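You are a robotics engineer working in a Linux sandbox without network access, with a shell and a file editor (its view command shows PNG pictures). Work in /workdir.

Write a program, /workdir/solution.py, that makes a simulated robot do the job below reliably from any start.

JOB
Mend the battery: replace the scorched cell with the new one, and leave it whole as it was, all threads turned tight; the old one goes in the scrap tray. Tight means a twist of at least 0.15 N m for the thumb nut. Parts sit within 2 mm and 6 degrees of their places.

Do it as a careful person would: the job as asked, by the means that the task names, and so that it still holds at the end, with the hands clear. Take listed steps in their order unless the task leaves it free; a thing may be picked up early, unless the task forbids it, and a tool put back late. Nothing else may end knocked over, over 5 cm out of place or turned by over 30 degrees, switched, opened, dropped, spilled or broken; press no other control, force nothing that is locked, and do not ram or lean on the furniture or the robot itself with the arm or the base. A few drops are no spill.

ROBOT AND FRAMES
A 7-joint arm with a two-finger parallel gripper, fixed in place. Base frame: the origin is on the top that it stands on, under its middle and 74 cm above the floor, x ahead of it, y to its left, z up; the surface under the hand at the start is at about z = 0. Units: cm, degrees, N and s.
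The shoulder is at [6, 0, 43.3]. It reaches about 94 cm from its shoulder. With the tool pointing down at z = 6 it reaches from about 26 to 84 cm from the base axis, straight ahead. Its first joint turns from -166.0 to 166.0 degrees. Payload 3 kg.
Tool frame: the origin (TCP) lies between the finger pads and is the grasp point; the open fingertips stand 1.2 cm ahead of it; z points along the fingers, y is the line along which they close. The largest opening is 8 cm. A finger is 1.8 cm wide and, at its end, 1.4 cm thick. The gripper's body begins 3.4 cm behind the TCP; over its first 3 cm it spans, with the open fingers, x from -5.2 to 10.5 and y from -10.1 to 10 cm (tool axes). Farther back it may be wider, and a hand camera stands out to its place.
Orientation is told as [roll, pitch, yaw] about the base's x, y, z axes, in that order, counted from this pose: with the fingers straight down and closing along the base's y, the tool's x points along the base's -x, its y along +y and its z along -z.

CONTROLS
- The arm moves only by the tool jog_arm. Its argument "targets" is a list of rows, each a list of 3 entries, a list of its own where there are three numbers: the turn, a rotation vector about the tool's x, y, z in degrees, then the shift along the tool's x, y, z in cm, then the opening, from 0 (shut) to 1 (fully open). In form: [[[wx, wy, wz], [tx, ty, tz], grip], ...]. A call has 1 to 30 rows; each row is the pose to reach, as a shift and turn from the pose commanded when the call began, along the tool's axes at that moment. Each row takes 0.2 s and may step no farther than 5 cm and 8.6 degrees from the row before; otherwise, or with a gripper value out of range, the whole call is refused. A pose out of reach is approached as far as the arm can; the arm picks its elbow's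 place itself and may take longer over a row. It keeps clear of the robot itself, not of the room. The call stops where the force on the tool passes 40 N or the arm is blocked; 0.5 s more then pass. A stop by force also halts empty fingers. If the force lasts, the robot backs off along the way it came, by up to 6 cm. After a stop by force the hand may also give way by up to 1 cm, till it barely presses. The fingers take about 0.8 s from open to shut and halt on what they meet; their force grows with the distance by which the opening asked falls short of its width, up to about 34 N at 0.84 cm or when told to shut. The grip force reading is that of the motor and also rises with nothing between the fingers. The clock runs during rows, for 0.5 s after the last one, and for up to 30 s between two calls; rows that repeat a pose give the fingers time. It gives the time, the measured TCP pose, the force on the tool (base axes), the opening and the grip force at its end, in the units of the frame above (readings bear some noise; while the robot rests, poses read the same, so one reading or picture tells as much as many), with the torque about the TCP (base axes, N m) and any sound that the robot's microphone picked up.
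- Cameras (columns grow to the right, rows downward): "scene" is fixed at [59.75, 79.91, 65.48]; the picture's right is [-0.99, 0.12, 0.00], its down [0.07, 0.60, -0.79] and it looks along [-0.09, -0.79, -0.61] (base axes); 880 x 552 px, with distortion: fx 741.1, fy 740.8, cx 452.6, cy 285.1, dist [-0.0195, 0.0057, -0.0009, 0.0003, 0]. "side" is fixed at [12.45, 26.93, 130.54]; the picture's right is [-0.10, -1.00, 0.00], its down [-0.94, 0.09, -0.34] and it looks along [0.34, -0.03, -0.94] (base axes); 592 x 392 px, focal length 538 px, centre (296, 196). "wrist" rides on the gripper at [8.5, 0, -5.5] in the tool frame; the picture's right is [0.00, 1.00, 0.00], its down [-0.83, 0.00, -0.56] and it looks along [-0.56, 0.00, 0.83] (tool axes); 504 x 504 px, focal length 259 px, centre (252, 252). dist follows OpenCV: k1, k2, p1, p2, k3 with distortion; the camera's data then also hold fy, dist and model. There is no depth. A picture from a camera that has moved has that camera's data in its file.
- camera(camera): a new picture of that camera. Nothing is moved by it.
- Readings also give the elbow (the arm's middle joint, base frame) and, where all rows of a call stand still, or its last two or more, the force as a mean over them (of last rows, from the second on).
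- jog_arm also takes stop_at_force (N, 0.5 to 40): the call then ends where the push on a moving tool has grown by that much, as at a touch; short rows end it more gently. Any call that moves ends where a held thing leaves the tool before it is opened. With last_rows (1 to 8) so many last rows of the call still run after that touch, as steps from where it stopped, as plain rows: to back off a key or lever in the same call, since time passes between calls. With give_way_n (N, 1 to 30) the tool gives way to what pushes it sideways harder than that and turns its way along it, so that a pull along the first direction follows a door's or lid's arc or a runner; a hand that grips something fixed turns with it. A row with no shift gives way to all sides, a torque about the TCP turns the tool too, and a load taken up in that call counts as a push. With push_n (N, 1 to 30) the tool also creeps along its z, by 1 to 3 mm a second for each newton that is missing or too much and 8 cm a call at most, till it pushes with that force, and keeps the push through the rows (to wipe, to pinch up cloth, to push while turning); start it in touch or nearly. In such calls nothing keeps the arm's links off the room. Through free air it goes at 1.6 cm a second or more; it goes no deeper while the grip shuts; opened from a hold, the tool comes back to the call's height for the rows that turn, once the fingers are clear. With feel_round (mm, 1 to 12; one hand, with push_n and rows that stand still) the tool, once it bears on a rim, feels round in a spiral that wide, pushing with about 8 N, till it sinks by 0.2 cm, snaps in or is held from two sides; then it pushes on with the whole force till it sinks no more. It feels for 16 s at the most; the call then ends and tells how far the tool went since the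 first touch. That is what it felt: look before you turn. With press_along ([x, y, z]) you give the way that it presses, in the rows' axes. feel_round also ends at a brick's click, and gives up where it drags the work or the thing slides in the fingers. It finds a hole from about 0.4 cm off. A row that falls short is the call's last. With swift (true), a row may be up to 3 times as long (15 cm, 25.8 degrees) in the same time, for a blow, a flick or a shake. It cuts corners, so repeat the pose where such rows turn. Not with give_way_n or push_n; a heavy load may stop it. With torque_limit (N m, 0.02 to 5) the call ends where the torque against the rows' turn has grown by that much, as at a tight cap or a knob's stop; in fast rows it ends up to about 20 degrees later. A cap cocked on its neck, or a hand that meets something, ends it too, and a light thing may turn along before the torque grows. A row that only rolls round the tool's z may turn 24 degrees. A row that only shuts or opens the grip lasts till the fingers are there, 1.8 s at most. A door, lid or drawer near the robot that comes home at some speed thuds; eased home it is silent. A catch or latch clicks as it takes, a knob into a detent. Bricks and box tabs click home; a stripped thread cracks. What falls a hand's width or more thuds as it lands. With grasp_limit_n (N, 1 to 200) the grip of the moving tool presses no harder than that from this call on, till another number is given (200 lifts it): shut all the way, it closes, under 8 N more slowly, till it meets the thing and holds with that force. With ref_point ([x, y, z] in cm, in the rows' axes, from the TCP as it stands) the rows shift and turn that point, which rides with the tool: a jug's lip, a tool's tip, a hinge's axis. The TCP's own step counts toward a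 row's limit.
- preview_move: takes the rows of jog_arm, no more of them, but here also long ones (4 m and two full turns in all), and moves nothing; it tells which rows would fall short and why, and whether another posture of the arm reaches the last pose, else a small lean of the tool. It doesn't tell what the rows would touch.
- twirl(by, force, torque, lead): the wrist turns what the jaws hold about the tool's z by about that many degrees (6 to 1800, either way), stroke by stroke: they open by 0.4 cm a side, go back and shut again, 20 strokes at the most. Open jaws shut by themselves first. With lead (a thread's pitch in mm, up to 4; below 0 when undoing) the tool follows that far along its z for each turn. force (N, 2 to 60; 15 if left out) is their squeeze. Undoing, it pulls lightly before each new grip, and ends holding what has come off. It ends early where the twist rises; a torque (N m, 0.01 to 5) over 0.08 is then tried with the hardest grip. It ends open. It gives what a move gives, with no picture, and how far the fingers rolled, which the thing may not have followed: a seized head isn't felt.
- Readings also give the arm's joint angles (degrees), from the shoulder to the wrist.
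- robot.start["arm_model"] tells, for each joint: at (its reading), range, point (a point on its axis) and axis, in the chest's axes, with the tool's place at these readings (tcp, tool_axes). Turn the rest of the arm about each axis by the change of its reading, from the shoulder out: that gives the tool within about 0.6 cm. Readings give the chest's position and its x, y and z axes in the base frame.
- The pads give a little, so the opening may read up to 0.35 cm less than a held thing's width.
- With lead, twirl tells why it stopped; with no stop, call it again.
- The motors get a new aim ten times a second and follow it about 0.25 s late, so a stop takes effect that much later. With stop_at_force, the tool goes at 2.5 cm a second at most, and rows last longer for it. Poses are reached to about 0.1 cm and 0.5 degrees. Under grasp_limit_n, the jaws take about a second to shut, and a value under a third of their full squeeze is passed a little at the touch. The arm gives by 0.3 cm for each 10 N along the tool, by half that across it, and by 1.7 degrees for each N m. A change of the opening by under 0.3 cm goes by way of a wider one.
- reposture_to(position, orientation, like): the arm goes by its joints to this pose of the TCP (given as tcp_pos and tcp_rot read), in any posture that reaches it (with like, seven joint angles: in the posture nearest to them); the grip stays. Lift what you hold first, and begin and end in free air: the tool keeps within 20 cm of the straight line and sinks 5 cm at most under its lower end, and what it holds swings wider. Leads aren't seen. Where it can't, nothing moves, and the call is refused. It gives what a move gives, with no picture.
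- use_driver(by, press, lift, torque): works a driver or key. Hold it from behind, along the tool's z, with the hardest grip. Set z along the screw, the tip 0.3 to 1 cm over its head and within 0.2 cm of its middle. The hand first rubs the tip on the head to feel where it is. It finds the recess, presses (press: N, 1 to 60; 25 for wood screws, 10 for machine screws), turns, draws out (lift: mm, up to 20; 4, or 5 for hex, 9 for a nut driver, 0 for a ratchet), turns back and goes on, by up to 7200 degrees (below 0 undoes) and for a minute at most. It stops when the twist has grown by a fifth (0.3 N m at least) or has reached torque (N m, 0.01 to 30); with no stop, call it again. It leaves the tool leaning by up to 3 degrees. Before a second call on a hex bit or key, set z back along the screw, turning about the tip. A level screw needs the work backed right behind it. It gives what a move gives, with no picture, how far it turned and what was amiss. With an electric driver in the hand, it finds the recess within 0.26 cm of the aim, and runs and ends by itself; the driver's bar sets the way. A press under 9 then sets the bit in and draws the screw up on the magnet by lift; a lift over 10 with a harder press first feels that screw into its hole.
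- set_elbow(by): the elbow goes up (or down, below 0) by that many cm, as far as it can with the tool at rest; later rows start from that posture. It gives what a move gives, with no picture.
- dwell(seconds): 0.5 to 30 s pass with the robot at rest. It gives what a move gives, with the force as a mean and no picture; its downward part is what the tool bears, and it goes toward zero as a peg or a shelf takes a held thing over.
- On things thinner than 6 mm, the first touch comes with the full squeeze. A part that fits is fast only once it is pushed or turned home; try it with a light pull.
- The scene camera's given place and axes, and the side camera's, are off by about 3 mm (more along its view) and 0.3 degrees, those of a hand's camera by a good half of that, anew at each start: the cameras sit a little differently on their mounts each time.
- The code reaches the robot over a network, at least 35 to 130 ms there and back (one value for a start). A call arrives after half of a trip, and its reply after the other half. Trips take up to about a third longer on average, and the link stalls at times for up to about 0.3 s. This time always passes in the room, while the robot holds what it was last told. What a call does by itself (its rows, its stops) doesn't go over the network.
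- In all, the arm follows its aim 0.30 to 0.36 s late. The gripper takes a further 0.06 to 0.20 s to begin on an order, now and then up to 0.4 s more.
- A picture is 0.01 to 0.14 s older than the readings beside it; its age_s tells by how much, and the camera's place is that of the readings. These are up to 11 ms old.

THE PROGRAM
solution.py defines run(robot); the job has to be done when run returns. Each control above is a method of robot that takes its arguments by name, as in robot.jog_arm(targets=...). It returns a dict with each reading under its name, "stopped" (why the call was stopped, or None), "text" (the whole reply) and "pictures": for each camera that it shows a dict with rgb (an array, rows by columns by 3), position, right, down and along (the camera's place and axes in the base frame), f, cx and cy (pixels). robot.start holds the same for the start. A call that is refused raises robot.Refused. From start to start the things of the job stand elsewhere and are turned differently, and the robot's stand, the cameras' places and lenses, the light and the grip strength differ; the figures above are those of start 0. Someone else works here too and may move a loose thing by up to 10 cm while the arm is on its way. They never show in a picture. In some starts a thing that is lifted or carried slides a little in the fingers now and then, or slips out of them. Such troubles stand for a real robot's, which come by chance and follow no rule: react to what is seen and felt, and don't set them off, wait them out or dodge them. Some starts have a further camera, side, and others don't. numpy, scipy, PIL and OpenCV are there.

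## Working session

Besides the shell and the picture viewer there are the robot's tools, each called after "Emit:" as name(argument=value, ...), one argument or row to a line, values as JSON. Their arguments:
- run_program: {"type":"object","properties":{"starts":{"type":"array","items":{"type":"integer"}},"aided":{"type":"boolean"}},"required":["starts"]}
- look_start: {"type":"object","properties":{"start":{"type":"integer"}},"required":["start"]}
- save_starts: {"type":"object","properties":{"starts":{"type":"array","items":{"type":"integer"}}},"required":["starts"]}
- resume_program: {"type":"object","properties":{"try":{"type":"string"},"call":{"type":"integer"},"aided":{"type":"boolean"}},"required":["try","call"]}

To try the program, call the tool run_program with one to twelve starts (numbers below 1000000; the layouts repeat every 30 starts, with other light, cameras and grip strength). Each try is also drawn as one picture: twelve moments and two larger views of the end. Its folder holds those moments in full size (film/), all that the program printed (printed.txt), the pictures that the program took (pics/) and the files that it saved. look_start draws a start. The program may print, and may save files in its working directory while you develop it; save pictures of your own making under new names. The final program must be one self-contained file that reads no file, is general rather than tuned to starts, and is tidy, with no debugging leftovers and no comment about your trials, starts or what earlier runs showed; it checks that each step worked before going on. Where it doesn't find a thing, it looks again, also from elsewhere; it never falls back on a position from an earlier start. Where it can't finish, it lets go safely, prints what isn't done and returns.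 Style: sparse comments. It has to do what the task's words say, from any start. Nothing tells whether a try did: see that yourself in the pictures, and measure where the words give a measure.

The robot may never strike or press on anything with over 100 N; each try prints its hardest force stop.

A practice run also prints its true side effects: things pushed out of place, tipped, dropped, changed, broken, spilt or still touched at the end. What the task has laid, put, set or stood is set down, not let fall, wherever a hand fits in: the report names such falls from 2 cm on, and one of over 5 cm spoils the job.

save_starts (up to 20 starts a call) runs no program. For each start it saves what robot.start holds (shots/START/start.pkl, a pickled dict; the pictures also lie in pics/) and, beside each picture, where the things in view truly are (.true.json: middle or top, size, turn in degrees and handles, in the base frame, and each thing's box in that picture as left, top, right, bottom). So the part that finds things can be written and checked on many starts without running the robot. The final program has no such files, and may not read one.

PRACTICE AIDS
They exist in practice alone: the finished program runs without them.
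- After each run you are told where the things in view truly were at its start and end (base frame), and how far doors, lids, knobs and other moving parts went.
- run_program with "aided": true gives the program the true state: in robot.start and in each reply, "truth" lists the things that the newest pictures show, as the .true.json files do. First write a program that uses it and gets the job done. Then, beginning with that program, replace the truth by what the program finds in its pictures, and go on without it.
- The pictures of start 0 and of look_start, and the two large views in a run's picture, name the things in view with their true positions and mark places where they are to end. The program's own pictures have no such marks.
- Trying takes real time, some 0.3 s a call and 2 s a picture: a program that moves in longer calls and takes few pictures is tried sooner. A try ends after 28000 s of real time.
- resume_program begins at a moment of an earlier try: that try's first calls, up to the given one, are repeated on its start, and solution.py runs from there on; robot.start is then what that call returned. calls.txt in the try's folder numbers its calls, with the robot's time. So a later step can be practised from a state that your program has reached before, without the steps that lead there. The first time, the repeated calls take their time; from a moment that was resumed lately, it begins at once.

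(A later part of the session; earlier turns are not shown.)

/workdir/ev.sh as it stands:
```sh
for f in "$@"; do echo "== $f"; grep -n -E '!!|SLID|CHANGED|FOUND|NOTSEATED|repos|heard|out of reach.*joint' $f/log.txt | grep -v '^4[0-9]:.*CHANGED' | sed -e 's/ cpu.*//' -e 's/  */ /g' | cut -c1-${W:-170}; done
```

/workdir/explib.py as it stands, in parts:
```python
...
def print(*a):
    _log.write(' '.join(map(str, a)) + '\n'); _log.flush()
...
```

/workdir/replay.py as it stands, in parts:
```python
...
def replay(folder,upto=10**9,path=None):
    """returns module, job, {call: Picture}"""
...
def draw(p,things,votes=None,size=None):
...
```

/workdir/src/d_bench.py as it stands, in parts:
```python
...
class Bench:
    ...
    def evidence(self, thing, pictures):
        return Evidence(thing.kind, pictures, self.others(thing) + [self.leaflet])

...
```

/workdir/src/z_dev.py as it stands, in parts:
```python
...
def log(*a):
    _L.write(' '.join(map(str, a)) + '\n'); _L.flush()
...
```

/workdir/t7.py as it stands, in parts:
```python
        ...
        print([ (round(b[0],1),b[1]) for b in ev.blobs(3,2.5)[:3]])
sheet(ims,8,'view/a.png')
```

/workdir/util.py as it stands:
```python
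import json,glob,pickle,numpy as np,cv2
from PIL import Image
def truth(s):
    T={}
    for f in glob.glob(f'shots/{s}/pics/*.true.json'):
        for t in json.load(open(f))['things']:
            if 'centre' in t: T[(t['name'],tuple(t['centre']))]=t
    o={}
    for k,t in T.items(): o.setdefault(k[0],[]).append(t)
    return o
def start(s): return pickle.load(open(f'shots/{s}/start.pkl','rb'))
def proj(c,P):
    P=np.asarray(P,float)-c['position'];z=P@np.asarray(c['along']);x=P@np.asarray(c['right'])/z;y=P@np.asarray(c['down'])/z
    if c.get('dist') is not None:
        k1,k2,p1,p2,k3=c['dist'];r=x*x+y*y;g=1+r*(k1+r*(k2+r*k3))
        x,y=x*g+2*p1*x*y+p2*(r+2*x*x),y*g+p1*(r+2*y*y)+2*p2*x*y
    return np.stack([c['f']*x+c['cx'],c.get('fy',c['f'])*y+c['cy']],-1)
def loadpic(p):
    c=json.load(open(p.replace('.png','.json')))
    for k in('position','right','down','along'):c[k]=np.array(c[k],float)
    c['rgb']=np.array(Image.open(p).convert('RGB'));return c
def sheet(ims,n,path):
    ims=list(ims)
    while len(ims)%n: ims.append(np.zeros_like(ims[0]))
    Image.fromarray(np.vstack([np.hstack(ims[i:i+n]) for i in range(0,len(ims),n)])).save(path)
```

```bash
cd /workdir && sed -n '440,500p' runs/018_start21/log.txt | cut -c1-230; echo ...; sed -n '560,580p' runs/018_start21/log.txt | cut -c1-260; echo ...; sed -n '700,716p' runs/018_start21/log.txt | cut -c1-300
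```

```text
   . refine old cell [59.67 18.11 12.55] yaw 45.1 up [0.02 0.03 1.  ] d [ 0.04 -0.03 -0.09] q 0.63
   . refine old cell [59.67 18.12 12.54] yaw 45.1 up [0.02 0.03 1.  ] d [ 0.05 -0.02 -0.1 ] q 0.65
   . refine old cell [61.11 19.62 11.62] yaw 45.1 up [-0.11 -0.12  0.99] d [-0.34 -0.36 -0.32] q 0.43
239 scrap/set_down/look scene
240 scrap/set_down/travel/move jog_a t 685.7 [59.63, 18.11, 16.56] [0.2, 0.1, 45.2] op 1.7 Fz -0.7 j [12, -12, 29] 
   !! PROVOKED old cell 1
241 scrap/set_down/travel/move jog_a t 691.6 [51.11, 0.55, 16.45] [29.4, 34.8, -58.9] op 0.02 Fz 0.4 j [38, 60, 34] 
   !! Setback it slipped out of the fingers
242 recover dwell t 695.1 [51.1, 0.55, 16.45] [29.4, 34.8, -58.9] op 0.02 Fz 0.5 j [38, 60, 34] 
243 recover/rise/creep jog_a t 697.0 [51.23, 0.56, 19.01] [29.4, 34.8, -58.9] op 0.02 Fz 0.5 j [38, 60, 37] 
244 scrap/find_lost/find_lost/search/jaws jog_a t 698.5 [51.24, 0.56, 19.01] [29.7, 35.0, -58.7] op 8.0 Fz 1.6 j [38, 60, 38] 
245 scrap/find_lost/find_lost/search/look_at/travel/untwist/raise_elbow set_e t 699.9 [51.24, 0.59, 19.02] [29.7, 35.0, -58.7] op 8.0 Fz 0.2 j [23, 66, 42] out of reach, approached as far as the arm can: row 1
246 scrap/find_lost/find_lost/search/look_at/travel/move jog_a t 701.8 [51.26, 0.44, 27.95] [29.6, 35.0, -58.7] op 8.0 Fz -0.6 j [22, 61, 52] 
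247 scrap/find_lost/find_lost/search/look_at/travel/move jog_a t 706.7 [43.44, -5.6, 27.99] [0.3, -0.2, 44.1] op 8.0 Fz 0.0 j [26, 12, 35] 
248 scrap/find_lost/find_lost/search/look_at/travel/move jog_a t 707.9 [43.41, -5.69, 27.98] [0.3, -0.2, 45.1] op 8.0 Fz -0.2 j [26, 12, 35] 
249 scrap/find_lost/find_lost/search/look_at/look wrist
   TRUTH scorched cell [63.1, 10.8, 2.3] yaw 37.0 tilt 90
250 scrap/find_lost/find_lost/search/look_on/look scene
251 scrap/find_lost/find_lost/search/look_on/look side
252 scrap/find_lost/find_lost/search/examine/look_at/travel/move jog_a t 711.7 [62.37, 11.23, 27.89] [-0.3, 0.2, -29.8] op 8.0 Fz 0.0 j [31, -14, 44] 
253 scrap/find_lost/find_lost/search/examine/look_at/travel/raise_elbow set_e t 712.7 [62.37, 11.22, 27.9] [-0.2, 0.2, -29.8] op 8.0 Fz -0.2 j [31, -14, 44] out of reach, approached as far as the arm can: row 1
254 scrap/find_lost/find_lost/search/examine/look_at/travel/move jog_a t 715.0 [62.35, 11.23, 10.31] [0.2, -0.1, -29.8] op 8.0 Fz -0.6 j [20, -30, 26] 
255 scrap/find_lost/find_lost/search/examine/look_at/look wrist
256 scrap/find_lost/find_lost/search/examine/look_at/travel/move jog_a t 716.8 [62.5, 11.2, 14.34] [0.3, -0.1, -29.8] op 8.0 Fz -0.3 j [23, -27, 30] 
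257 scrap/find_lost/find_lost/search/examine/look_at/travel/move jog_a t 720.5 [61.03, 9.59, 14.22] [-0.1, -0.2, 60.1] op 8.0 Fz -0.4 j [38, -45, 34] 
258 scrap/find_lost/find_lost/search/examine/look_at/travel/raise_elbow set_e t 722.1 [61.03, 9.6, 14.27] [0.0, -0.2, 60.1] op 8.0 Fz -0.1 j [14, -16, 26] out of reach, approached as far as the arm can: row 1
259 scrap/find_lost/find_lost/search/examine/look_at/travel/move jog_a t 723.6 [61.14, 9.55, 14.07] [-0.1, -0.2, 60.1] op 8.0 Fz -0.2 j [14, -17, 26] 
260 scrap/find_lost/find_lost/search/examine/look_at/look wrist
261 scrap/find_lost/find_lost/search/examine/look_at/travel/move jog_a t 727.4 [61.95, 11.5, 14.05] [0.0, 0.2, 150.1] op 8.0 Fz 0.1 j [30, -36, 32] 
262 scrap/find_lost/find_lost/search/examine/look_at/travel/raise_elbow set_e t 728.8 [61.95, 11.51, 14.07] [0.0, 0.2, 150.1] op 8.0 Fz -0.2 j [11, -14, 27] out of reach, approached as far as the arm can: row 1
263 scrap/find_lost/find_lost/search/examine/look_at/travel/move jog_a t 730.4 [61.71, 11.59, 10.1] [0.0, 0.2, 150.1] op 8.0 Fz 0.1 j [8, -14, 23] 
264 scrap/find_lost/find_lost/search/examine/look_at/look wrist
   . refine old cell [61.84 12.69  4.65] yaw -44.3 up [-0.  0.  1.] d [0.14 0.12 0.  ] q 0.23
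   . refine old cell [61.78 12.71  2.61] yaw -61.4 up [0.01 0.22 0.98] d [-0.02  0.14  0.26] q 0.27
   . refine old cell [61.76 12.66  2.31] yaw -54.0 up [-0.59  0.81  0.  ] d [-0.05  0.09  0.  ] q 0.47
   . refine old cell [61.6  12.83  2.49] yaw 20.0 up [-0.6   0.79  0.09] d [-0.1   0.16  0.24] q 0.46
   # search FOUND old cell [61.76 12.66  2.31] yaw -54.0 up [-0.59  0.81  0.  ] cpu 1.3
265 scrap/look wrist
266 scrap/look scene
267 scrap/pick/reach_for/travel/move jog_a t 733.4 [61.83, 11.57, 14.44] [0.0, -0.1, 150.0] op 8.0 Fz -0.4 j [11, -13, 27] 
268 scrap/pick/reach_for/travel/move jog_a t 738.3 [61.77, 12.42, 14.52] [0.1, 0.1, -5.8] op 8.0 Fz -0.2 j [-18, 21, 29] 
269 scrap/pick/reach_for/travel/move jog_a t 740.6 [61.77, 12.61, 14.43] [0.1, 0.1, -54.3] op 8.0 Fz 0.6 j [-27, 32, 31] 
270 scrap/pick/reach_for/look wrist
271 scrap/pick/reach_for/look scene
272 scrap/pick/reach_for/jaws jog_a t 742.6 [61.76, 12.6, 14.42] [0.1, 0.1, -54.2] op 3.08 Fz 0.0 j [-27, 32, 31] 
273 scrap/pick/reach_for/move jog_a t 744.5 [61.7, 12.64, 6.24] [0.1, 0.1, -54.2] op 3.08 Fz -0.3 j [-20, 37, 24] 
274 scrap/pick/reach_for/look wrist
   . refine old cell [61.6  12.62  2.31] yaw -48.2 up [-0.67  0.75  0.  ] d [-0.16 -0.05 -0.  ] q 0.34
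   !! Setback it is not where it was
275 recover/rise/creep jog_a t 746.5 [61.67, 12.61, 8.7] [0.1, 0.1, -54.3] op 3.08 Fz 0.0 j [-23, 37, 27] 
276 recover/rise/move jog_a t 748.3 [61.72, 12.61, 14.54] [0.1, 0.1, -54.2] op 3.08 Fz -0.3 j [-28, 32, 31] 
277 scrap/find_lost/find_lost/search/jaws jog_a t 749.8 [61.72, 12.61, 14.54] [0.1, 0.1, -54.2] op 7.96 Fz 0.8 j [-28, 32, 31] 
278 scrap/find_lost/find_lost/search/look_at/travel/move jog_a t 751.9 [61.66, 12.66, 28.02] [0.1, 0.1, -54.2] op 7.96 Fz 0.0 j [-38, 18, 44] 
279 scrap/find_lost/find_lost/search/look_at/travel/raise_elbow set_e t 753.3 [61.71, 12.64, 28.03] [0.1, 0.1, -54.2] op 7.96 Fz 0.0 j [-24, 10, 43] out of reach, approached as far as the arm can: row 1
280 scrap/find_lost/find_lost/search/look_at/travel/move jog_a t 757.2 [53.56, 4.45, 27.97] [0.1, -0.1, 45.2] op 7.96 Fz 0.6 j [-18, 1, 37] 
281 scrap/find_lost/find_lost/search/look_at/look wrist
282 scrap/find_lost/find_lost/search/look_on/look scene
283 scrap/find_lost/find_lost/search/look_on/look side
284 scrap/find_lost/find_lost/search/examine/look_at/travel/move jog_a t 760.9 [63.07, 11.45, 27.92] [-0.4, 0.1, -29.7] op 7.96 Fz 0.6 j [-20, 9, 44] 
285 scrap/find_lost/find_lost/search/examine/look_at/travel/move jog_a t 763.2 [62.87, 11.51, 9.98] [0.0, -0.1, -29.8] op 7.96 Fz -0.3 j [-13, 20, 25] 
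286 scrap/find_lost/find_lost/search/examine/look_at/look wrist
...
338 scrap/find_lost/find_lost/search/look_on/look scene
339 scrap/find_lost/find_lost/search/look_on/look side
340 scrap/find_lost/find_lost/search/examine/look_at/travel/move jog_a t 836.5 [-10.9, -46.47, 28.15] [0.1, 0.1, -30.0] op 7.96 Fz -0.5 j [-18, 2, 38] 
341 scrap/find_lost/find_lost/search/examine/look_at/travel/move jog_a t 838.6 [-11.05, -46.48, 20.21] [-0.2, 0.1, -29.9] op 7.96 Fz 0.1 j [-11, 6, 26] 
342 scrap/find_lost/find_lost/search/examine/look_at/look wrist
343 scrap/find_lost/find_lost/search/examine/look_at/travel/move jog_a t 842.4 [-9.21, -53.27, 20.15] [0.4, 0.1, 59.8] op 7.96 Fz 0.2 j [4, -4, 31] 
344 scrap/find_lost/find_lost/search/examine/look_at/look wrist
345 scrap/find_lost/find_lost/search/examine/look_at/travel/move jog_a t 847.4 [-4.2, -50.91, 20.11] [0.0, -0.1, -97.1] op 7.96 Fz 0.4 j [-23, 16, 29] 
346 scrap/find_lost/find_lost/search/examine/look_at/travel/move jog_a t 850.7 [-1.68, -49.39, 20.14] [0.2, -0.2, 175.0] op 7.96 Fz -0.1 j [-38, 26, 29] 
347 scrap/find_lost/find_lost/search/examine/look_at/travel/raise_elbow set_e t 852.1 [-1.68, -49.4, 20.15] [0.2, -0.3, 175.0] op 7.96 Fz -0.6 j [-24, 14, 27] out of reach, approached as far as the arm can: row 1
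348 scrap/find_lost/find_lost/search/examine/look_at/travel/move jog_a t 853.6 [-1.58, -49.51, 19.95] [-0.3, -0.1, 175.0] op 7.96 Fz 0.3 j [-23, 15, 28] 
349 scrap/find_lost/find_lost/search/examine/look_at/look wrist
350 scrap/find_lost/find_lost/search/look_at/travel/move jog_a t 855.6 [-1.67, -49.52, 28.0] [-0.3, -0.1, 175.0] op 7.96 Fz 0.4 j [-29, 5, 38] 
351 scrap/find_lost/find_lost/search/look_at/travel/raise_elbow set_e t 856.6 [-1.68, -49.52, 27.99] [-0.3, -0.1, 175.0] op 7.96 Fz -0.5 j [-29, 5, 38] out of reach, approached as far as the arm can: row 1
352 scrap/find_lost/find_lost/search/look_at/travel/move jog_a t 861.5 [43.3, -43.75, 28.09] [-0.1, 0.1, -28.8] op 7.96 Fz 0.0 j [6, -2, 43] 
353 scrap/find_lost/find_lost/search/look_at/travel/move jog_a t 863.1 [48.58, -39.89, 28.08] [-0.3, 0.2, -8.4] op 7.96 Fz -0.6 j [10, -5, 43] stopped in row 5: the force on the tool passed its limit at 40 N (the readings are from after the stop); the c
   !! Setback the arm did not get to its place
354 recover/rise/creep jog_a t 865.0 [48.6, -39.88, 30.59] [-0.2, 0.2, -8.5] op 7.96 Fz -0.2 j [10, -4, 47] 
355 scrap/find_lost/find_lost/search/jaws jog_a t 865.9 [48.6, -39.88, 30.58] [-0.2, 0.2, -8.5] op 7.96 Fz -0.5 j [10, -4, 47] 
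356 scrap/find_lost/find_lost/search/look_at/travel/move jog_a t 869.8 [53.4, 4.5, 30.8] [-0.1, -0.2, 45.1] op 7.96 Fz -0.3 j [31, 2, 41] 
357 scrap/find_lost/find_lost/search/look_at/travel/raise_elbow set_e t 870.8 [53.4, 4.48, 30.79] [-0.1, -0.2, 45.1] op 7.96 Fz -0.6 j [31, 2, 41] out of reach, approached as far as the arm can: row 1
...
462 scrap/find_lost/find_lost/search/examine/look_at/look wrist
463 scrap/find_lost/find_lost/search/examine/look_at/travel/move jog_a t 1027.2 [-18.45, -69.09, 20.05] [0.1, -0.1, 59.9] op 7.98 Fz 0.1 j [21, -20, 54] 
464 scrap/find_lost/find_lost/search/examine/look_at/look wrist
465 scrap/find_lost/find_lost/search/examine/look_at/travel/move jog_a t 1032.2 [-13.57, -66.69, 20.06] [0.0, -0.1, -97.1] op 7.98 Fz -0.6 j [-6, 6, 46] 
466 scrap/find_lost/find_lost/search/examine/look_at/travel/move jog_a t 1035.6 [-10.95, -65.29, 20.07] [0.0, 0.2, 175.0] op 7.98 Fz -0.3 j [-24, 22, 46] 
467 scrap/find_lost/find_lost/search/examine/look_at/look wrist
468 scrap/find_lost/find_lost/search/look_at/travel/move jog_a t 1037.6 [-10.97, -65.28, 28.01] [0.0, 0.2, 175.0] op 7.98 Fz -0.6 j [-26, 18, 53] 
469 scrap/find_lost/find_lost/search/look_at/travel/move jog_a t 1040.8 [20.54, -65.39, 27.98] [0.2, 0.1, -103.0] op 7.98 Fz -0.3 j [-7, 5, 51] stopped in row 14: the force on the tool passed its limit at 40 N (the readings are from after the stop); the 
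   !! Setback the arm did not get to its place
470 recover/rise/creep jog_a t 1042.8 [20.55, -65.37, 30.44] [0.0, 0.1, -103.0] op 7.98 Fz -0.4 j [-8, 5, 54] 
471 scrap/find_lost/find_lost/search/jaws jog_a t 1043.7 [20.56, -65.37, 30.45] [0.1, 0.1, -103.0] op 7.98 Fz -0.5 j [-8, 5, 54] 
472 scrap/find_lost/find_lost/search/look_at/travel/move jog_a t 1044.8 [21.45, -64.77, 30.63] [0.8, -0.1, -101.0] op 7.98 Fz -0.8 j [-7, 5, 53] stopped in row 4: the force on the tool passed its limit at 40 N (the readings are from after the stop); the c
   !! Setback the arm did not get to its place
473 recover/rise/creep jog_a t 1046.0 [21.41, -64.81, 30.91] [0.6, -0.2, -100.8] op 7.98 Fz 0.7 j [-7, 5, 54] stopped in row 3
474 scrap/find_lost/find_lost/search/jaws jog_a t 1046.9 [21.39, -64.79, 30.86] [0.5, -0.2, -101.2] op 7.98 Fz -0.5 j [-7, 5, 53] 
475 scrap/find_lost/find_lost/search/look_at/travel/move jog_a t 1048.1 [22.28, -64.16, 30.85] [1.3, -0.4, -99.0] op 7.98 Fz -1.0 j [-7, 5, 52] stopped in row 4: the force on the tool passed its limit at 40 N (the readings are from after the stop); the c
   !! Setback the arm did not get to its place
```

```bash
cd /workdir && cat > t1.py <<'E'
from replay import *
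m,J,P=replay('runs/018_start21',275)
b=J.bench; c=J.old_cell
ks=[249,255,260,264,270,274]
ims=[]
for k in ks:
    p=P[k]; ims.append(draw(p,[c]))
for k in ks:
    p=P[k]; ev=b.evidence(c,[p]); ims.append(draw(p,[c],ev.votes[0]))
sheet([cv2.resize(i,(400,400),interpolation=cv2.INTER_AREA) for i in ims[:3]+ims[6:9]+ims[3:6]+ims[9:]],3,'view/a.png')
E
time python3 t1.py
```

```text
real	0m27.505s
user	0m27.351s
sys	0m0.192s
```

View /workdir/view/a.png

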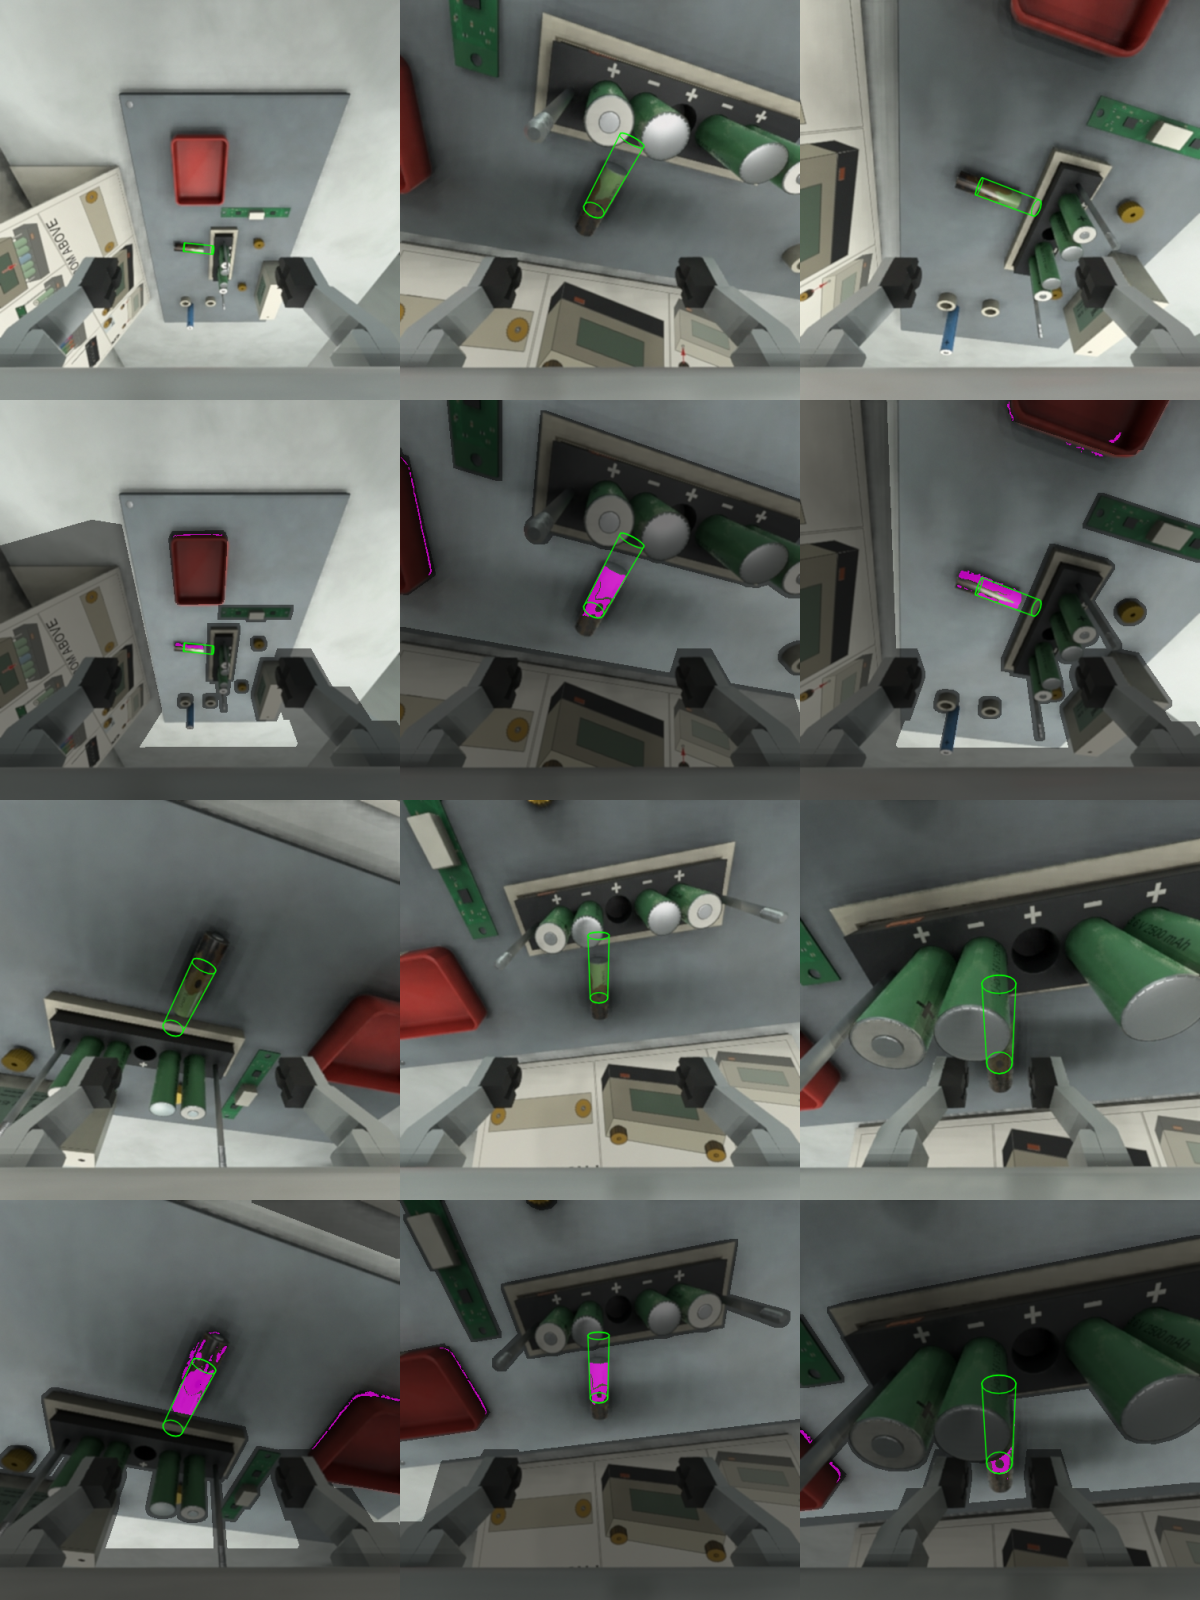

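```bash
cd /workdir && W=200 bash ev.sh runs/018_start28 | head -60; grep -n 'TRUTH thumb' runs/018_start28/log.txt | cut -c1-100 | head -60
```

```text
== runs/018_start28
69: # search FOUND new cell [63.14 14.64 4.65] yaw 28.7 up [-0. 0. 1.]
104: !! PROVOKED nut 2
105:77 remove/park/set_down/travel/move jog_a t 284.6 [47.13, 17.63, 14.13] [0.1, -0.2, -13.0] op 0.03 Fz 0.0 j [1, -2, 14] heard: thud
106: !! Setback it slipped out of the fingers
135: # search FOUND nut [49.06 14.91 2.11] yaw 138.2 up [ 0. -0. 1.]
169: !! PROVOKED nut 4
170:118 remove/park/set_down/travel/move jog_a t 525.2 [60.62, 25.7, 14.21] [0.0, 0.1, -13.1] op 0.0 Fz 0.8 j [0, 1, 30] heard: thud
171: !! Setback it slipped out of the fingers
201: # search FOUND nut [62.98 24.53 2.11] yaw -24.9 up [-0. 0. -1.]
235: !! Setback it slipped out of the fingers
265: # search FOUND cover [58.46 29.93 4.65] yaw 42.9 up [-0. 0. 1.]
377: # check_load SLID old cell [44.48 -4.29 11.37] yaw -103.8 up [-0.21 -0.85 0.48] in hand [-0.21 -0.02 3.14] [ 0.94 0.86 -0. ]
425: # search FOUND old cell [44.1 -4.02 2.71] yaw -105.4 up [0.27 0.96 0. ]
534: !! Setback it slipped out of the fingers
561: # search FOUND plate [42.61 19.83 1.53] yaw 45.2 up [-0. -0. 1.]
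669: !! PROVOKED cover 3
670:404 refit/insert/travel/move jog_a t 970.5 [56.2, 14.46, 18.88] [-0.1, 0.4, 44.9] op 0.01 Fz -0.1 j [-5, 3, 28] heard: thud
671: !! Setback it slipped out of the fingers
702: # search FOUND cover [55.92 26.12 4.65] yaw 69.4 up [-0. 0. 1.]
872: # search FOUND nut [47.03 17.92 2.11] yaw 155.7 up [0. 0. 1.]
1058: # search FOUND nut [60.45 27.15 2.11] yaw 176.6 up [ 0. -0. -1.]
1146: # search FOUND nut [60.42 27.15 2.11] yaw 1.6 up [-0. -0. -1.]
1235: # search FOUND nut [60.43 27.25 2.11] yaw -143.4 up [-0. 0. -1.]
1322: # search FOUND nut [60.47 27.08 2.11] yaw 50.3 up [ 0. -0. -1.]
1407: # search FOUND nut [60.38 27.19 2.11] yaw -119.8 up [-0. 0. -1.]
1492: # search FOUND nut [60.5 27.21 2.11] yaw 66.5 up [ 0. 0. -1.]
1580: # search FOUND nut [60.43 27.09 2.11] yaw -72.3 up [ 0. -0. -1.]
1667: # search FOUND nut [60.5 27.14 2.11] yaw 124.0 up [ 0. -0. -1.]
1752: # search FOUND nut [60.35 27.21 2.11] yaw -46.0 up [ 0. -0. -1.]
1814: !! Failure the nut does not stay in its place
6:   TRUTH thumb nut [60.6, 18.9, 11.0] yaw -135.0 tilt 0
7:   TRUTH thumb nut [51.8, 10.1, 11.0] yaw -135.0 tilt 0
89:   TRUTH thumb nut [51.8, 10.1, 12.0] yaw -120.0 tilt 0
94:   TRUTH thumb nut [51.8, 10.0, 13.4] yaw -127.0 tilt 0
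113:   TRUTH thumb nut [49.0, 14.9, 2.1] yaw 31.0 tilt 0
154:   TRUTH thumb nut [60.5, 18.9, 12.0] yaw -120.0 tilt 0
159:   TRUTH thumb nut [60.5, 18.8, 13.5] yaw -120.0 tilt 0
178:   TRUTH thumb nut [63.0, 24.6, 2.1] yaw -147.0 tilt 180
801:   TRUTH thumb nut [48.9, 14.9, 3.6] yaw 31.0 tilt 0
813:   TRUTH thumb nut [47.0, 18.0, 12.0] yaw 31.0 tilt 0
824:   TRUTH thumb nut [46.9, 17.7, 4.6] yaw 31.0 tilt 0
836:   TRUTH thumb nut [47.0, 17.9, 2.1] yaw 31.0 tilt 0
900:   TRUTH thumb nut [46.9, 17.9, 3.8] yaw 31.0 tilt 0
911:   TRUTH thumb nut [51.9, 10.1, 13.9] yaw 91.0 tilt 0
940:   TRUTH thumb nut [51.8, 10.1, 11.4] yaw 91.0 tilt 0
987:   TRUTH thumb nut [63.1, 24.5, 3.7] yaw -148.0 tilt 180
999:   TRUTH thumb nut [60.5, 27.0, 12.3] yaw -117.0 tilt 180
1010:   TRUTH thumb nut [60.4, 27.2, 4.6] yaw -117.0 tilt 180
1022:   TRUTH thumb nut [60.4, 27.2, 2.1] yaw -117.0 tilt 180
1079:   TRUTH thumb nut [60.5, 27.1, 3.5] yaw -118.0 tilt 180
1101:   TRUTH thumb nut [60.6, 27.0, 4.6] yaw -118.0 tilt 180
1167:   TRUTH thumb nut [60.4, 27.3, 3.5] yaw -118.0 tilt 180
1179:   TRUTH thumb nut [60.4, 27.2, 12.4] yaw -118.0 tilt 180
1190:   TRUTH thumb nut [60.4, 27.2, 4.4] yaw -118.0 tilt 180
1425:   TRUTH thumb nut [60.5, 27.3, 3.7] yaw -119.0 tilt 180
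1601:   TRUTH thumb nut [60.5, 27.1, 3.8] yaw -119.0 tilt 180
```

```bash
cd /workdir && for s in 23 24 25 26 29; do W=170 bash ev.sh runs/018_start$s | head -14; grep -E 'TRUTH (cover|batt.* cover|.*plate|.*board)' runs/018_start$s/log.txt | tail -3; done; ls runs/018_start23
```

```text
== runs/018_start23
220: !! PROVOKED cover 1
222: !! Setback it slipped out of the fingers
279: # search FOUND cover [53.8 26.66 8.54] yaw 25.5 up [0.19 0.65 0.73]
291: !! Setback the hand met something on its way down
319: # search FOUND cover [53.76 26.68 8.29] yaw 28.1 up [0.18 0.6 0.78]
332: !! Setback the hand met something on its way down
359: # search FOUND cover [53.75 26.66 8.31] yaw 28.7 up [-0.18 -0.6 -0.78]
372: !! Setback the hand met something on its way down
399: # search FOUND cover [53.66 26.74 8.26] yaw 29.2 up [-0.22 -0.57 -0.8 ]
412: !! Setback the hand met something on its way down
439: # search FOUND cover [53.81 26.66 8.41] yaw 28.5 up [0.16 0.63 0.76]
452: !! Setback the hand met something on its way down
508: # search FOUND cover [53.81 26.64 8.4 ] yaw 28.3 up [0.16 0.63 0.76]
   TRUTH contact plate [49.0, 21.6, 9.0] yaw -135.0 tilt 0
== runs/018_start24
285: !! PROVOKED plate 1
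287: !! Setback it slipped out of the fingers
314: # search FOUND plate [55.68 30.13 2.17] yaw -3.3 up [0.03 0.52 0.85]
315: !! Failure the hand cannot get at the plate
   TRUTH contact plate [49.1, 21.6, 9.0] yaw -135.0 tilt 0
   TRUTH contact plate [49.2, 21.6, 12.9] yaw -135.0 tilt 0
   TRUTH contact plate [55.7, 30.4, 2.6] yaw 177.0 tilt 33
== runs/018_start25
286: !! PROVOKED plate 1
288: !! Setback it slipped out of the fingers
410: !! Failure the plate was not found
   TRUTH contact plate [56.1, 14.5, 9.0] yaw -135.0 tilt 0
   TRUTH contact plate [56.0, 14.5, 12.9] yaw -135.0 tilt 0
   TRUTH contact plate [50.7, 17.8, 2.4] yaw -122.0 tilt 110
== runs/018_start26
216: !! PROVOKED cover 1
218: !! Setback it slipped out of the fingers
249: # search FOUND cover [60.38 26.27 4.84] yaw 58.9 up [-0.84 0.47 -0.26]
330: !! Setback the arm did not get to its place
361: # search FOUND cover [58.48 28.4 8.82] yaw -167.3 up [-0.15 0.99 -0. ]
389: # check_load SLID plate [66.76 24.99 11.61] yaw 45.7 up [-0.15 -0.16 0.98] in hand [2.94 0.02 2.02] [ -0.12 -12.88 0. ]
392: !! Setback it slipped out of the fingers
429: # search FOUND plate [64.99 24.02 1.53] yaw 30.7 up [-0. -0. 1.]
430: !! Failure the hand cannot get at the plate
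   TRUTH contact plate [66.8, 25.0, 9.0] yaw -135.0 tilt 0
   TRUTH contact plate [66.7, 24.9, 12.1] yaw -134.0 tilt 13
   TRUTH contact plate [66.7, 25.1, 9.0] yaw -135.0 tilt 0
== runs/018_start29
357: !! PROVOKED old cell 1
359: !! Setback it slipped out of the fingers
451:269 scrap/find_lost/find_lost/search/examine/look_at/travel/untwist repos t 744.6 [-6.12, 40.19, 42.03] [0.0, 0.2, 151.5] op 7.98 Fz 0.4 j [3, 1, 59] 
545: !! Failure the old cell was not found
1045: # check_load SLID new cell [70.35 24.46 5.17] yaw 44.9 up [ 0. -0. 1.] in hand [0.02 0.03 3.88] [ 0. 0.28 -0. ]
1310: !! Failure the new cell does not stay in its place
   TRUTH contact plate [54.2, 3.9, 12.2] yaw -45.0 tilt 1
   TRUTH contact plate [54.1, 3.9, 4.6] yaw -45.0 tilt 1
   TRUTH contact plate [54.2, 3.9, 2.1] yaw -45.0 tilt 0
calls.txt
film
film.png
log.txt
pics
printed.txt
replies.txt
solution.py
```

```bash
cd /workdir && cat > t1.py <<'E'
from replay import *
import re
rows=[]
for s,line,what in ((23,279,'cover'),(24,314,'plate'),(25,314,'plate'),(26,249,'cover'),(26,429,'plate')):
    L=open(f'runs/018_start{s}/log.txt').read().split('\n')[:line]
    ks=[int(l.split()[0]) for l in L if 'examine' in l and l.endswith('wrist')][-3:]
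    sc=[int(l.split()[0]) for l in L if l.endswith(' scene')][-1]
    m,J,P=replay(f'runs/018_start{s}',ks[-1])
    t=J.plate if what=='plate' else J.bench.cover
    rows+=[draw(P[k],[t],size=380) for k in ks+[sc]]
    print(s,ks,sc)
sheet(rows,4,'view/a.png')
E
time python3 t1.py
```

```text
23 [148, 150, 154] 144
Could not take off the contact plate: the hand cannot get at the plate.
24 [164, 166, 170] 160
25 [170, 172, 176] 166
26 [130, 132, 136] 126
Could not take off the contact plate: the hand cannot get at the plate.
26 [234, 236, 238] 230
real	1m30.883s
user	1m30.428s
sys	0m0.544s
```

View /workdir/view/a.png

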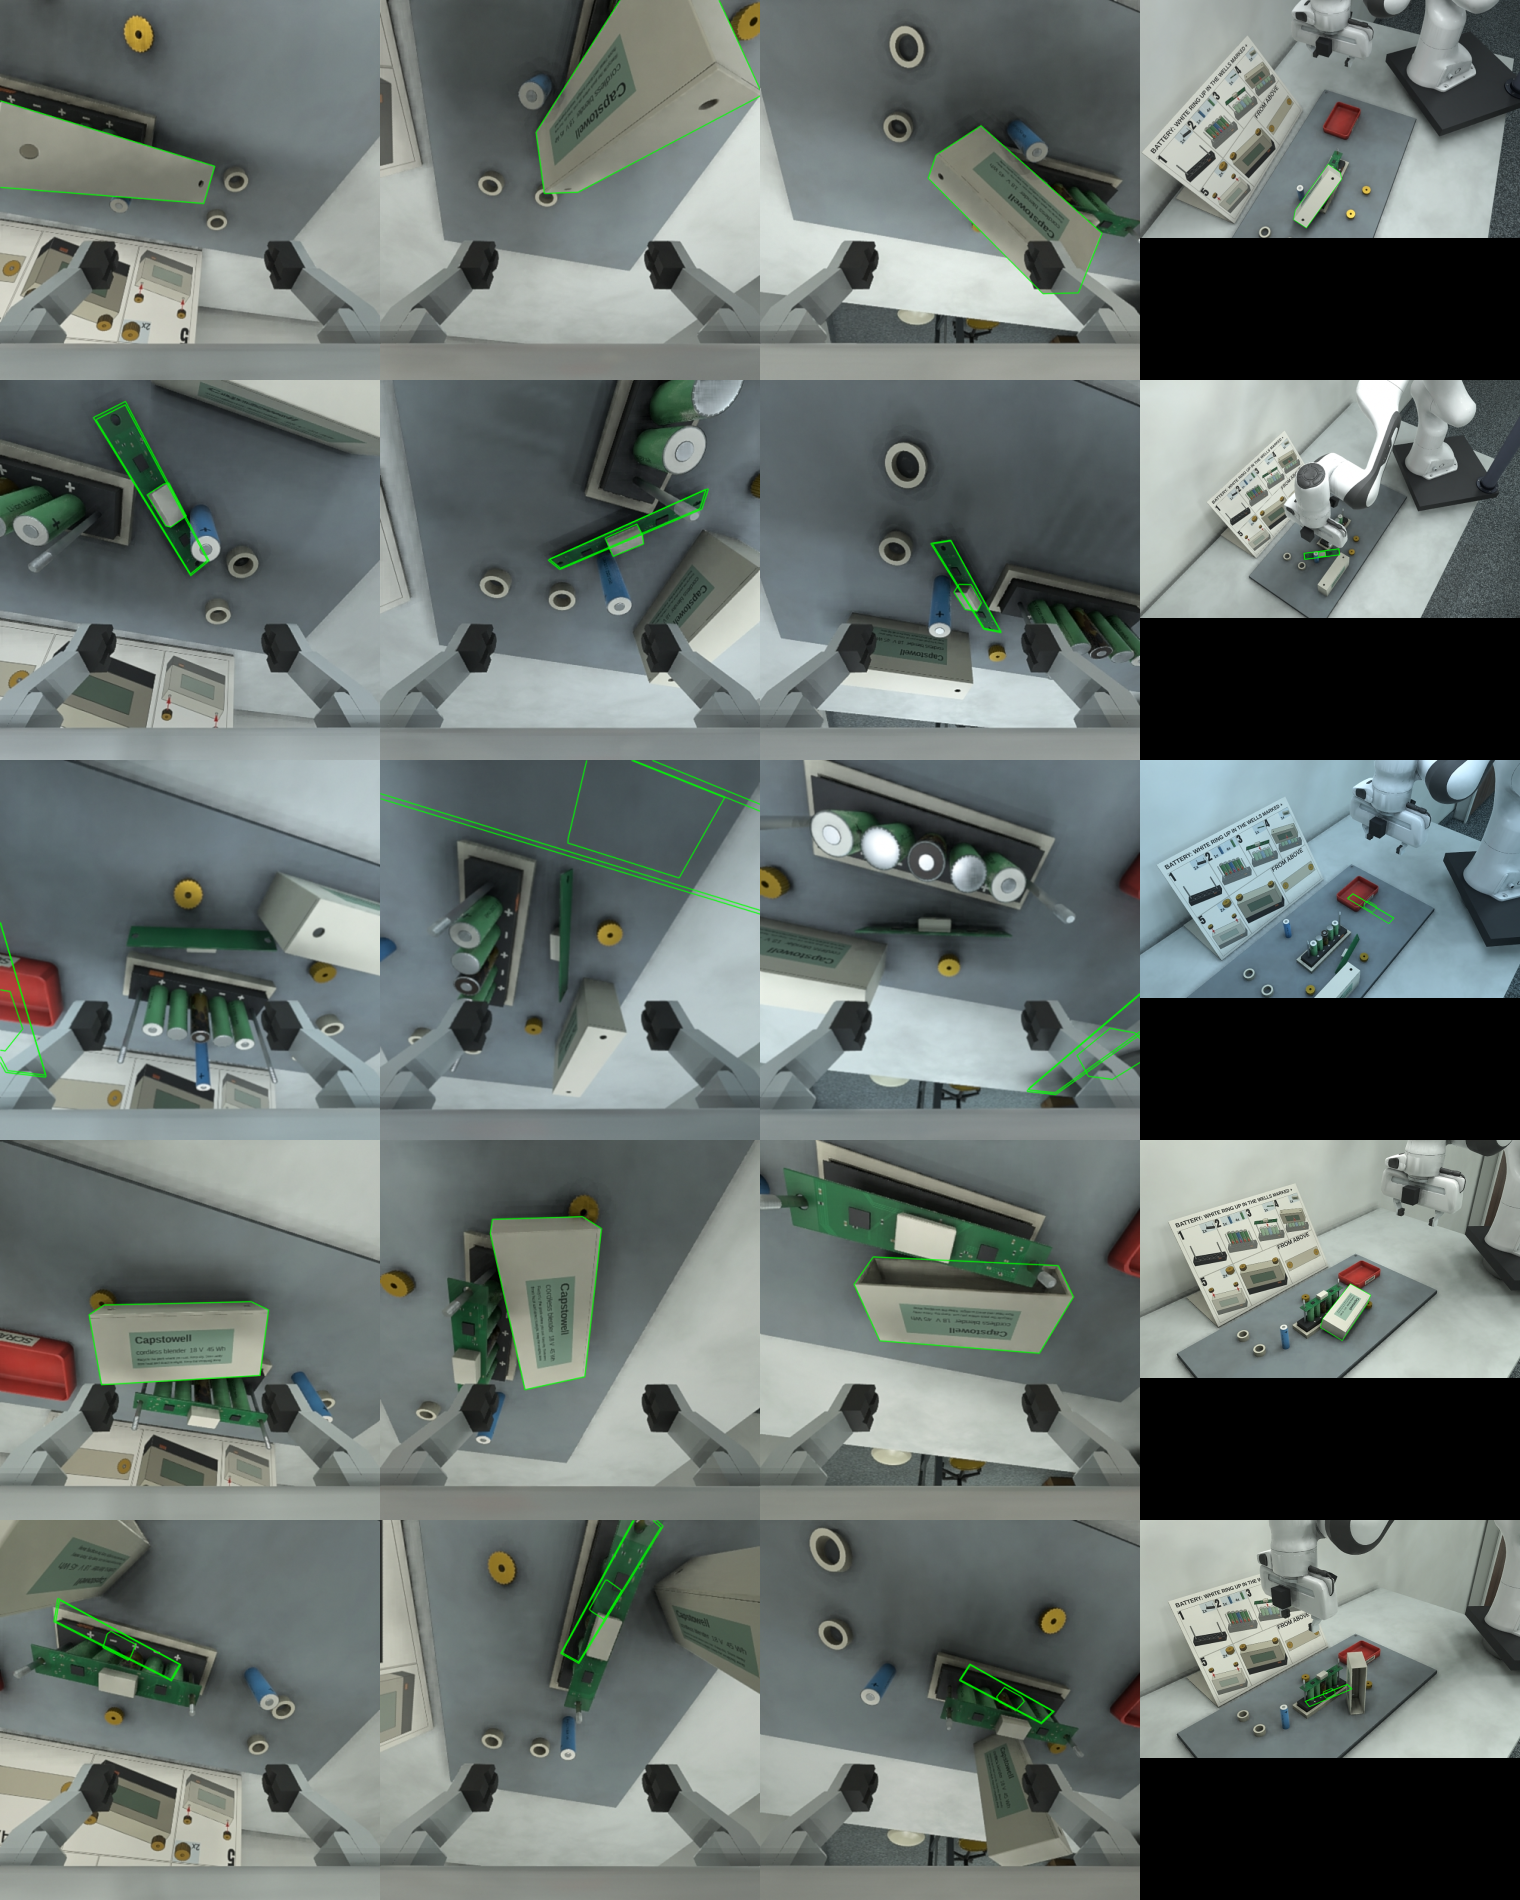

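```bash
cd /workdir && python3 - <<'E'
import glob,re
for f in sorted(glob.glob('runs/*/log.txt')):
    L=open(f).read().split('\n')
    for i,l in enumerate(L):
        if 'slipped out' in l and not any('PROVOKED' in x for x in L[i-3:i]):
            nxt=next((x for x in L[i:i+40] if 'TRUTH' in x),'')
            print(f[5:16],re.sub(r' op .*','',L[i-1])[:110],'=>',nxt.strip()[6:])
E
```

```text
012_start2/ 57 remove/park/set_down/travel/move jog_a t 256.8 [47.11, 13.89, 14.31] [-0.3, 0.6, 45.8] => thumb nut [49.3, 13.8, 2.1] yaw 54.0 tilt 0
012_start7/ 61 remove/park/set_down/move jog_a t 262.9 [47.03, 20.82, 4.92] [0.5, -1.1, 45.3] => thumb nut [47.0, 20.9, 2.1] yaw 28.0 tilt 0
015_start15 58 remove/park/set_down/travel/move jog_a t 255.4 [40.94, 24.86, 14.28] [0.4, 0.3, 3.5] => thumb nut [41.9, 21.6, 2.1] yaw 40.0 tilt 180
015_start17 324 screw_on/refit/insert/travel/move jog_a t 789.4 [49.69, -2.71, 11.98] [-0.3, -0.1, 45.1] => 
015_start17 367 screw_on/refit/insert/travel/move jog_a t 855.8 [49.68, -2.62, 14.5] [-0.1, -0.1, 45.0] => thumb nut [49.6, -2.7, 2.5] yaw 36.0 tilt 90
015_start17 428 screw_on/refit/tidy/park/set_down/travel/move jog_a t 936.4 [48.89, -2.12, 13.05] [0.1, 0.1, 46.5] => thumb nut [50.1, -1.5, 2.1] yaw -20.0 tilt 0
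015_start2/ 146 remove/park/set_down/move jog_a t 555.0 [62.93, 31.81, 4.89] [0.0, 0.4, -45.2] => contact plate [62.9, 31.9, 2.1] yaw 135.0 tilt 0
017_start13 467 screw_on/refit/insert/travel/move jog_a t 1180.6 [53.45, 34.22, 14.51] [0.0, 0.0, 45.0] => thumb nut [52.8, 34.9, 2.1] yaw -136.0 tilt 0
017_start15 63 remove/park/set_down/travel/untwist jog_a t 255.7 [41.12, 13.62, 14.22] [-0.4, 0.0, 160.2] => thumb nut [41.1, 13.7, 11.5] yaw 141.0 tilt 0
017_start16 63 remove/park/set_down/move jog_a t 268.9 [46.94, 20.81, 4.86] [0.1, 0.1, -45.0] => thumb nut [47.0, 20.7, 2.1] yaw -71.0 tilt 0
018_start26 211 remove/park/set_down/travel/move jog_a t 655.6 [68.91, 27.13, 19.53] [-0.2, 0.1, 45.5] => contact plate [66.7, 25.1, 9.0] yaw -135.0 tilt 0
018_start28 154 remove/park/set_down/travel/move jog_a t 587.4 [58.37, 29.31, 12.87] [-0.1, 0.0, 45.1] => pack cover [58.4, 29.9, 4.6] yaw -137.0 tilt 0
018_start28 321 refit/insert/travel/move jog_a t 837.0 [42.65, 19.83, 14.62] [0.1, 0.1, 45.2] => contact plate [42.6, 19.8, 2.1] yaw -135.0 tilt 0
```

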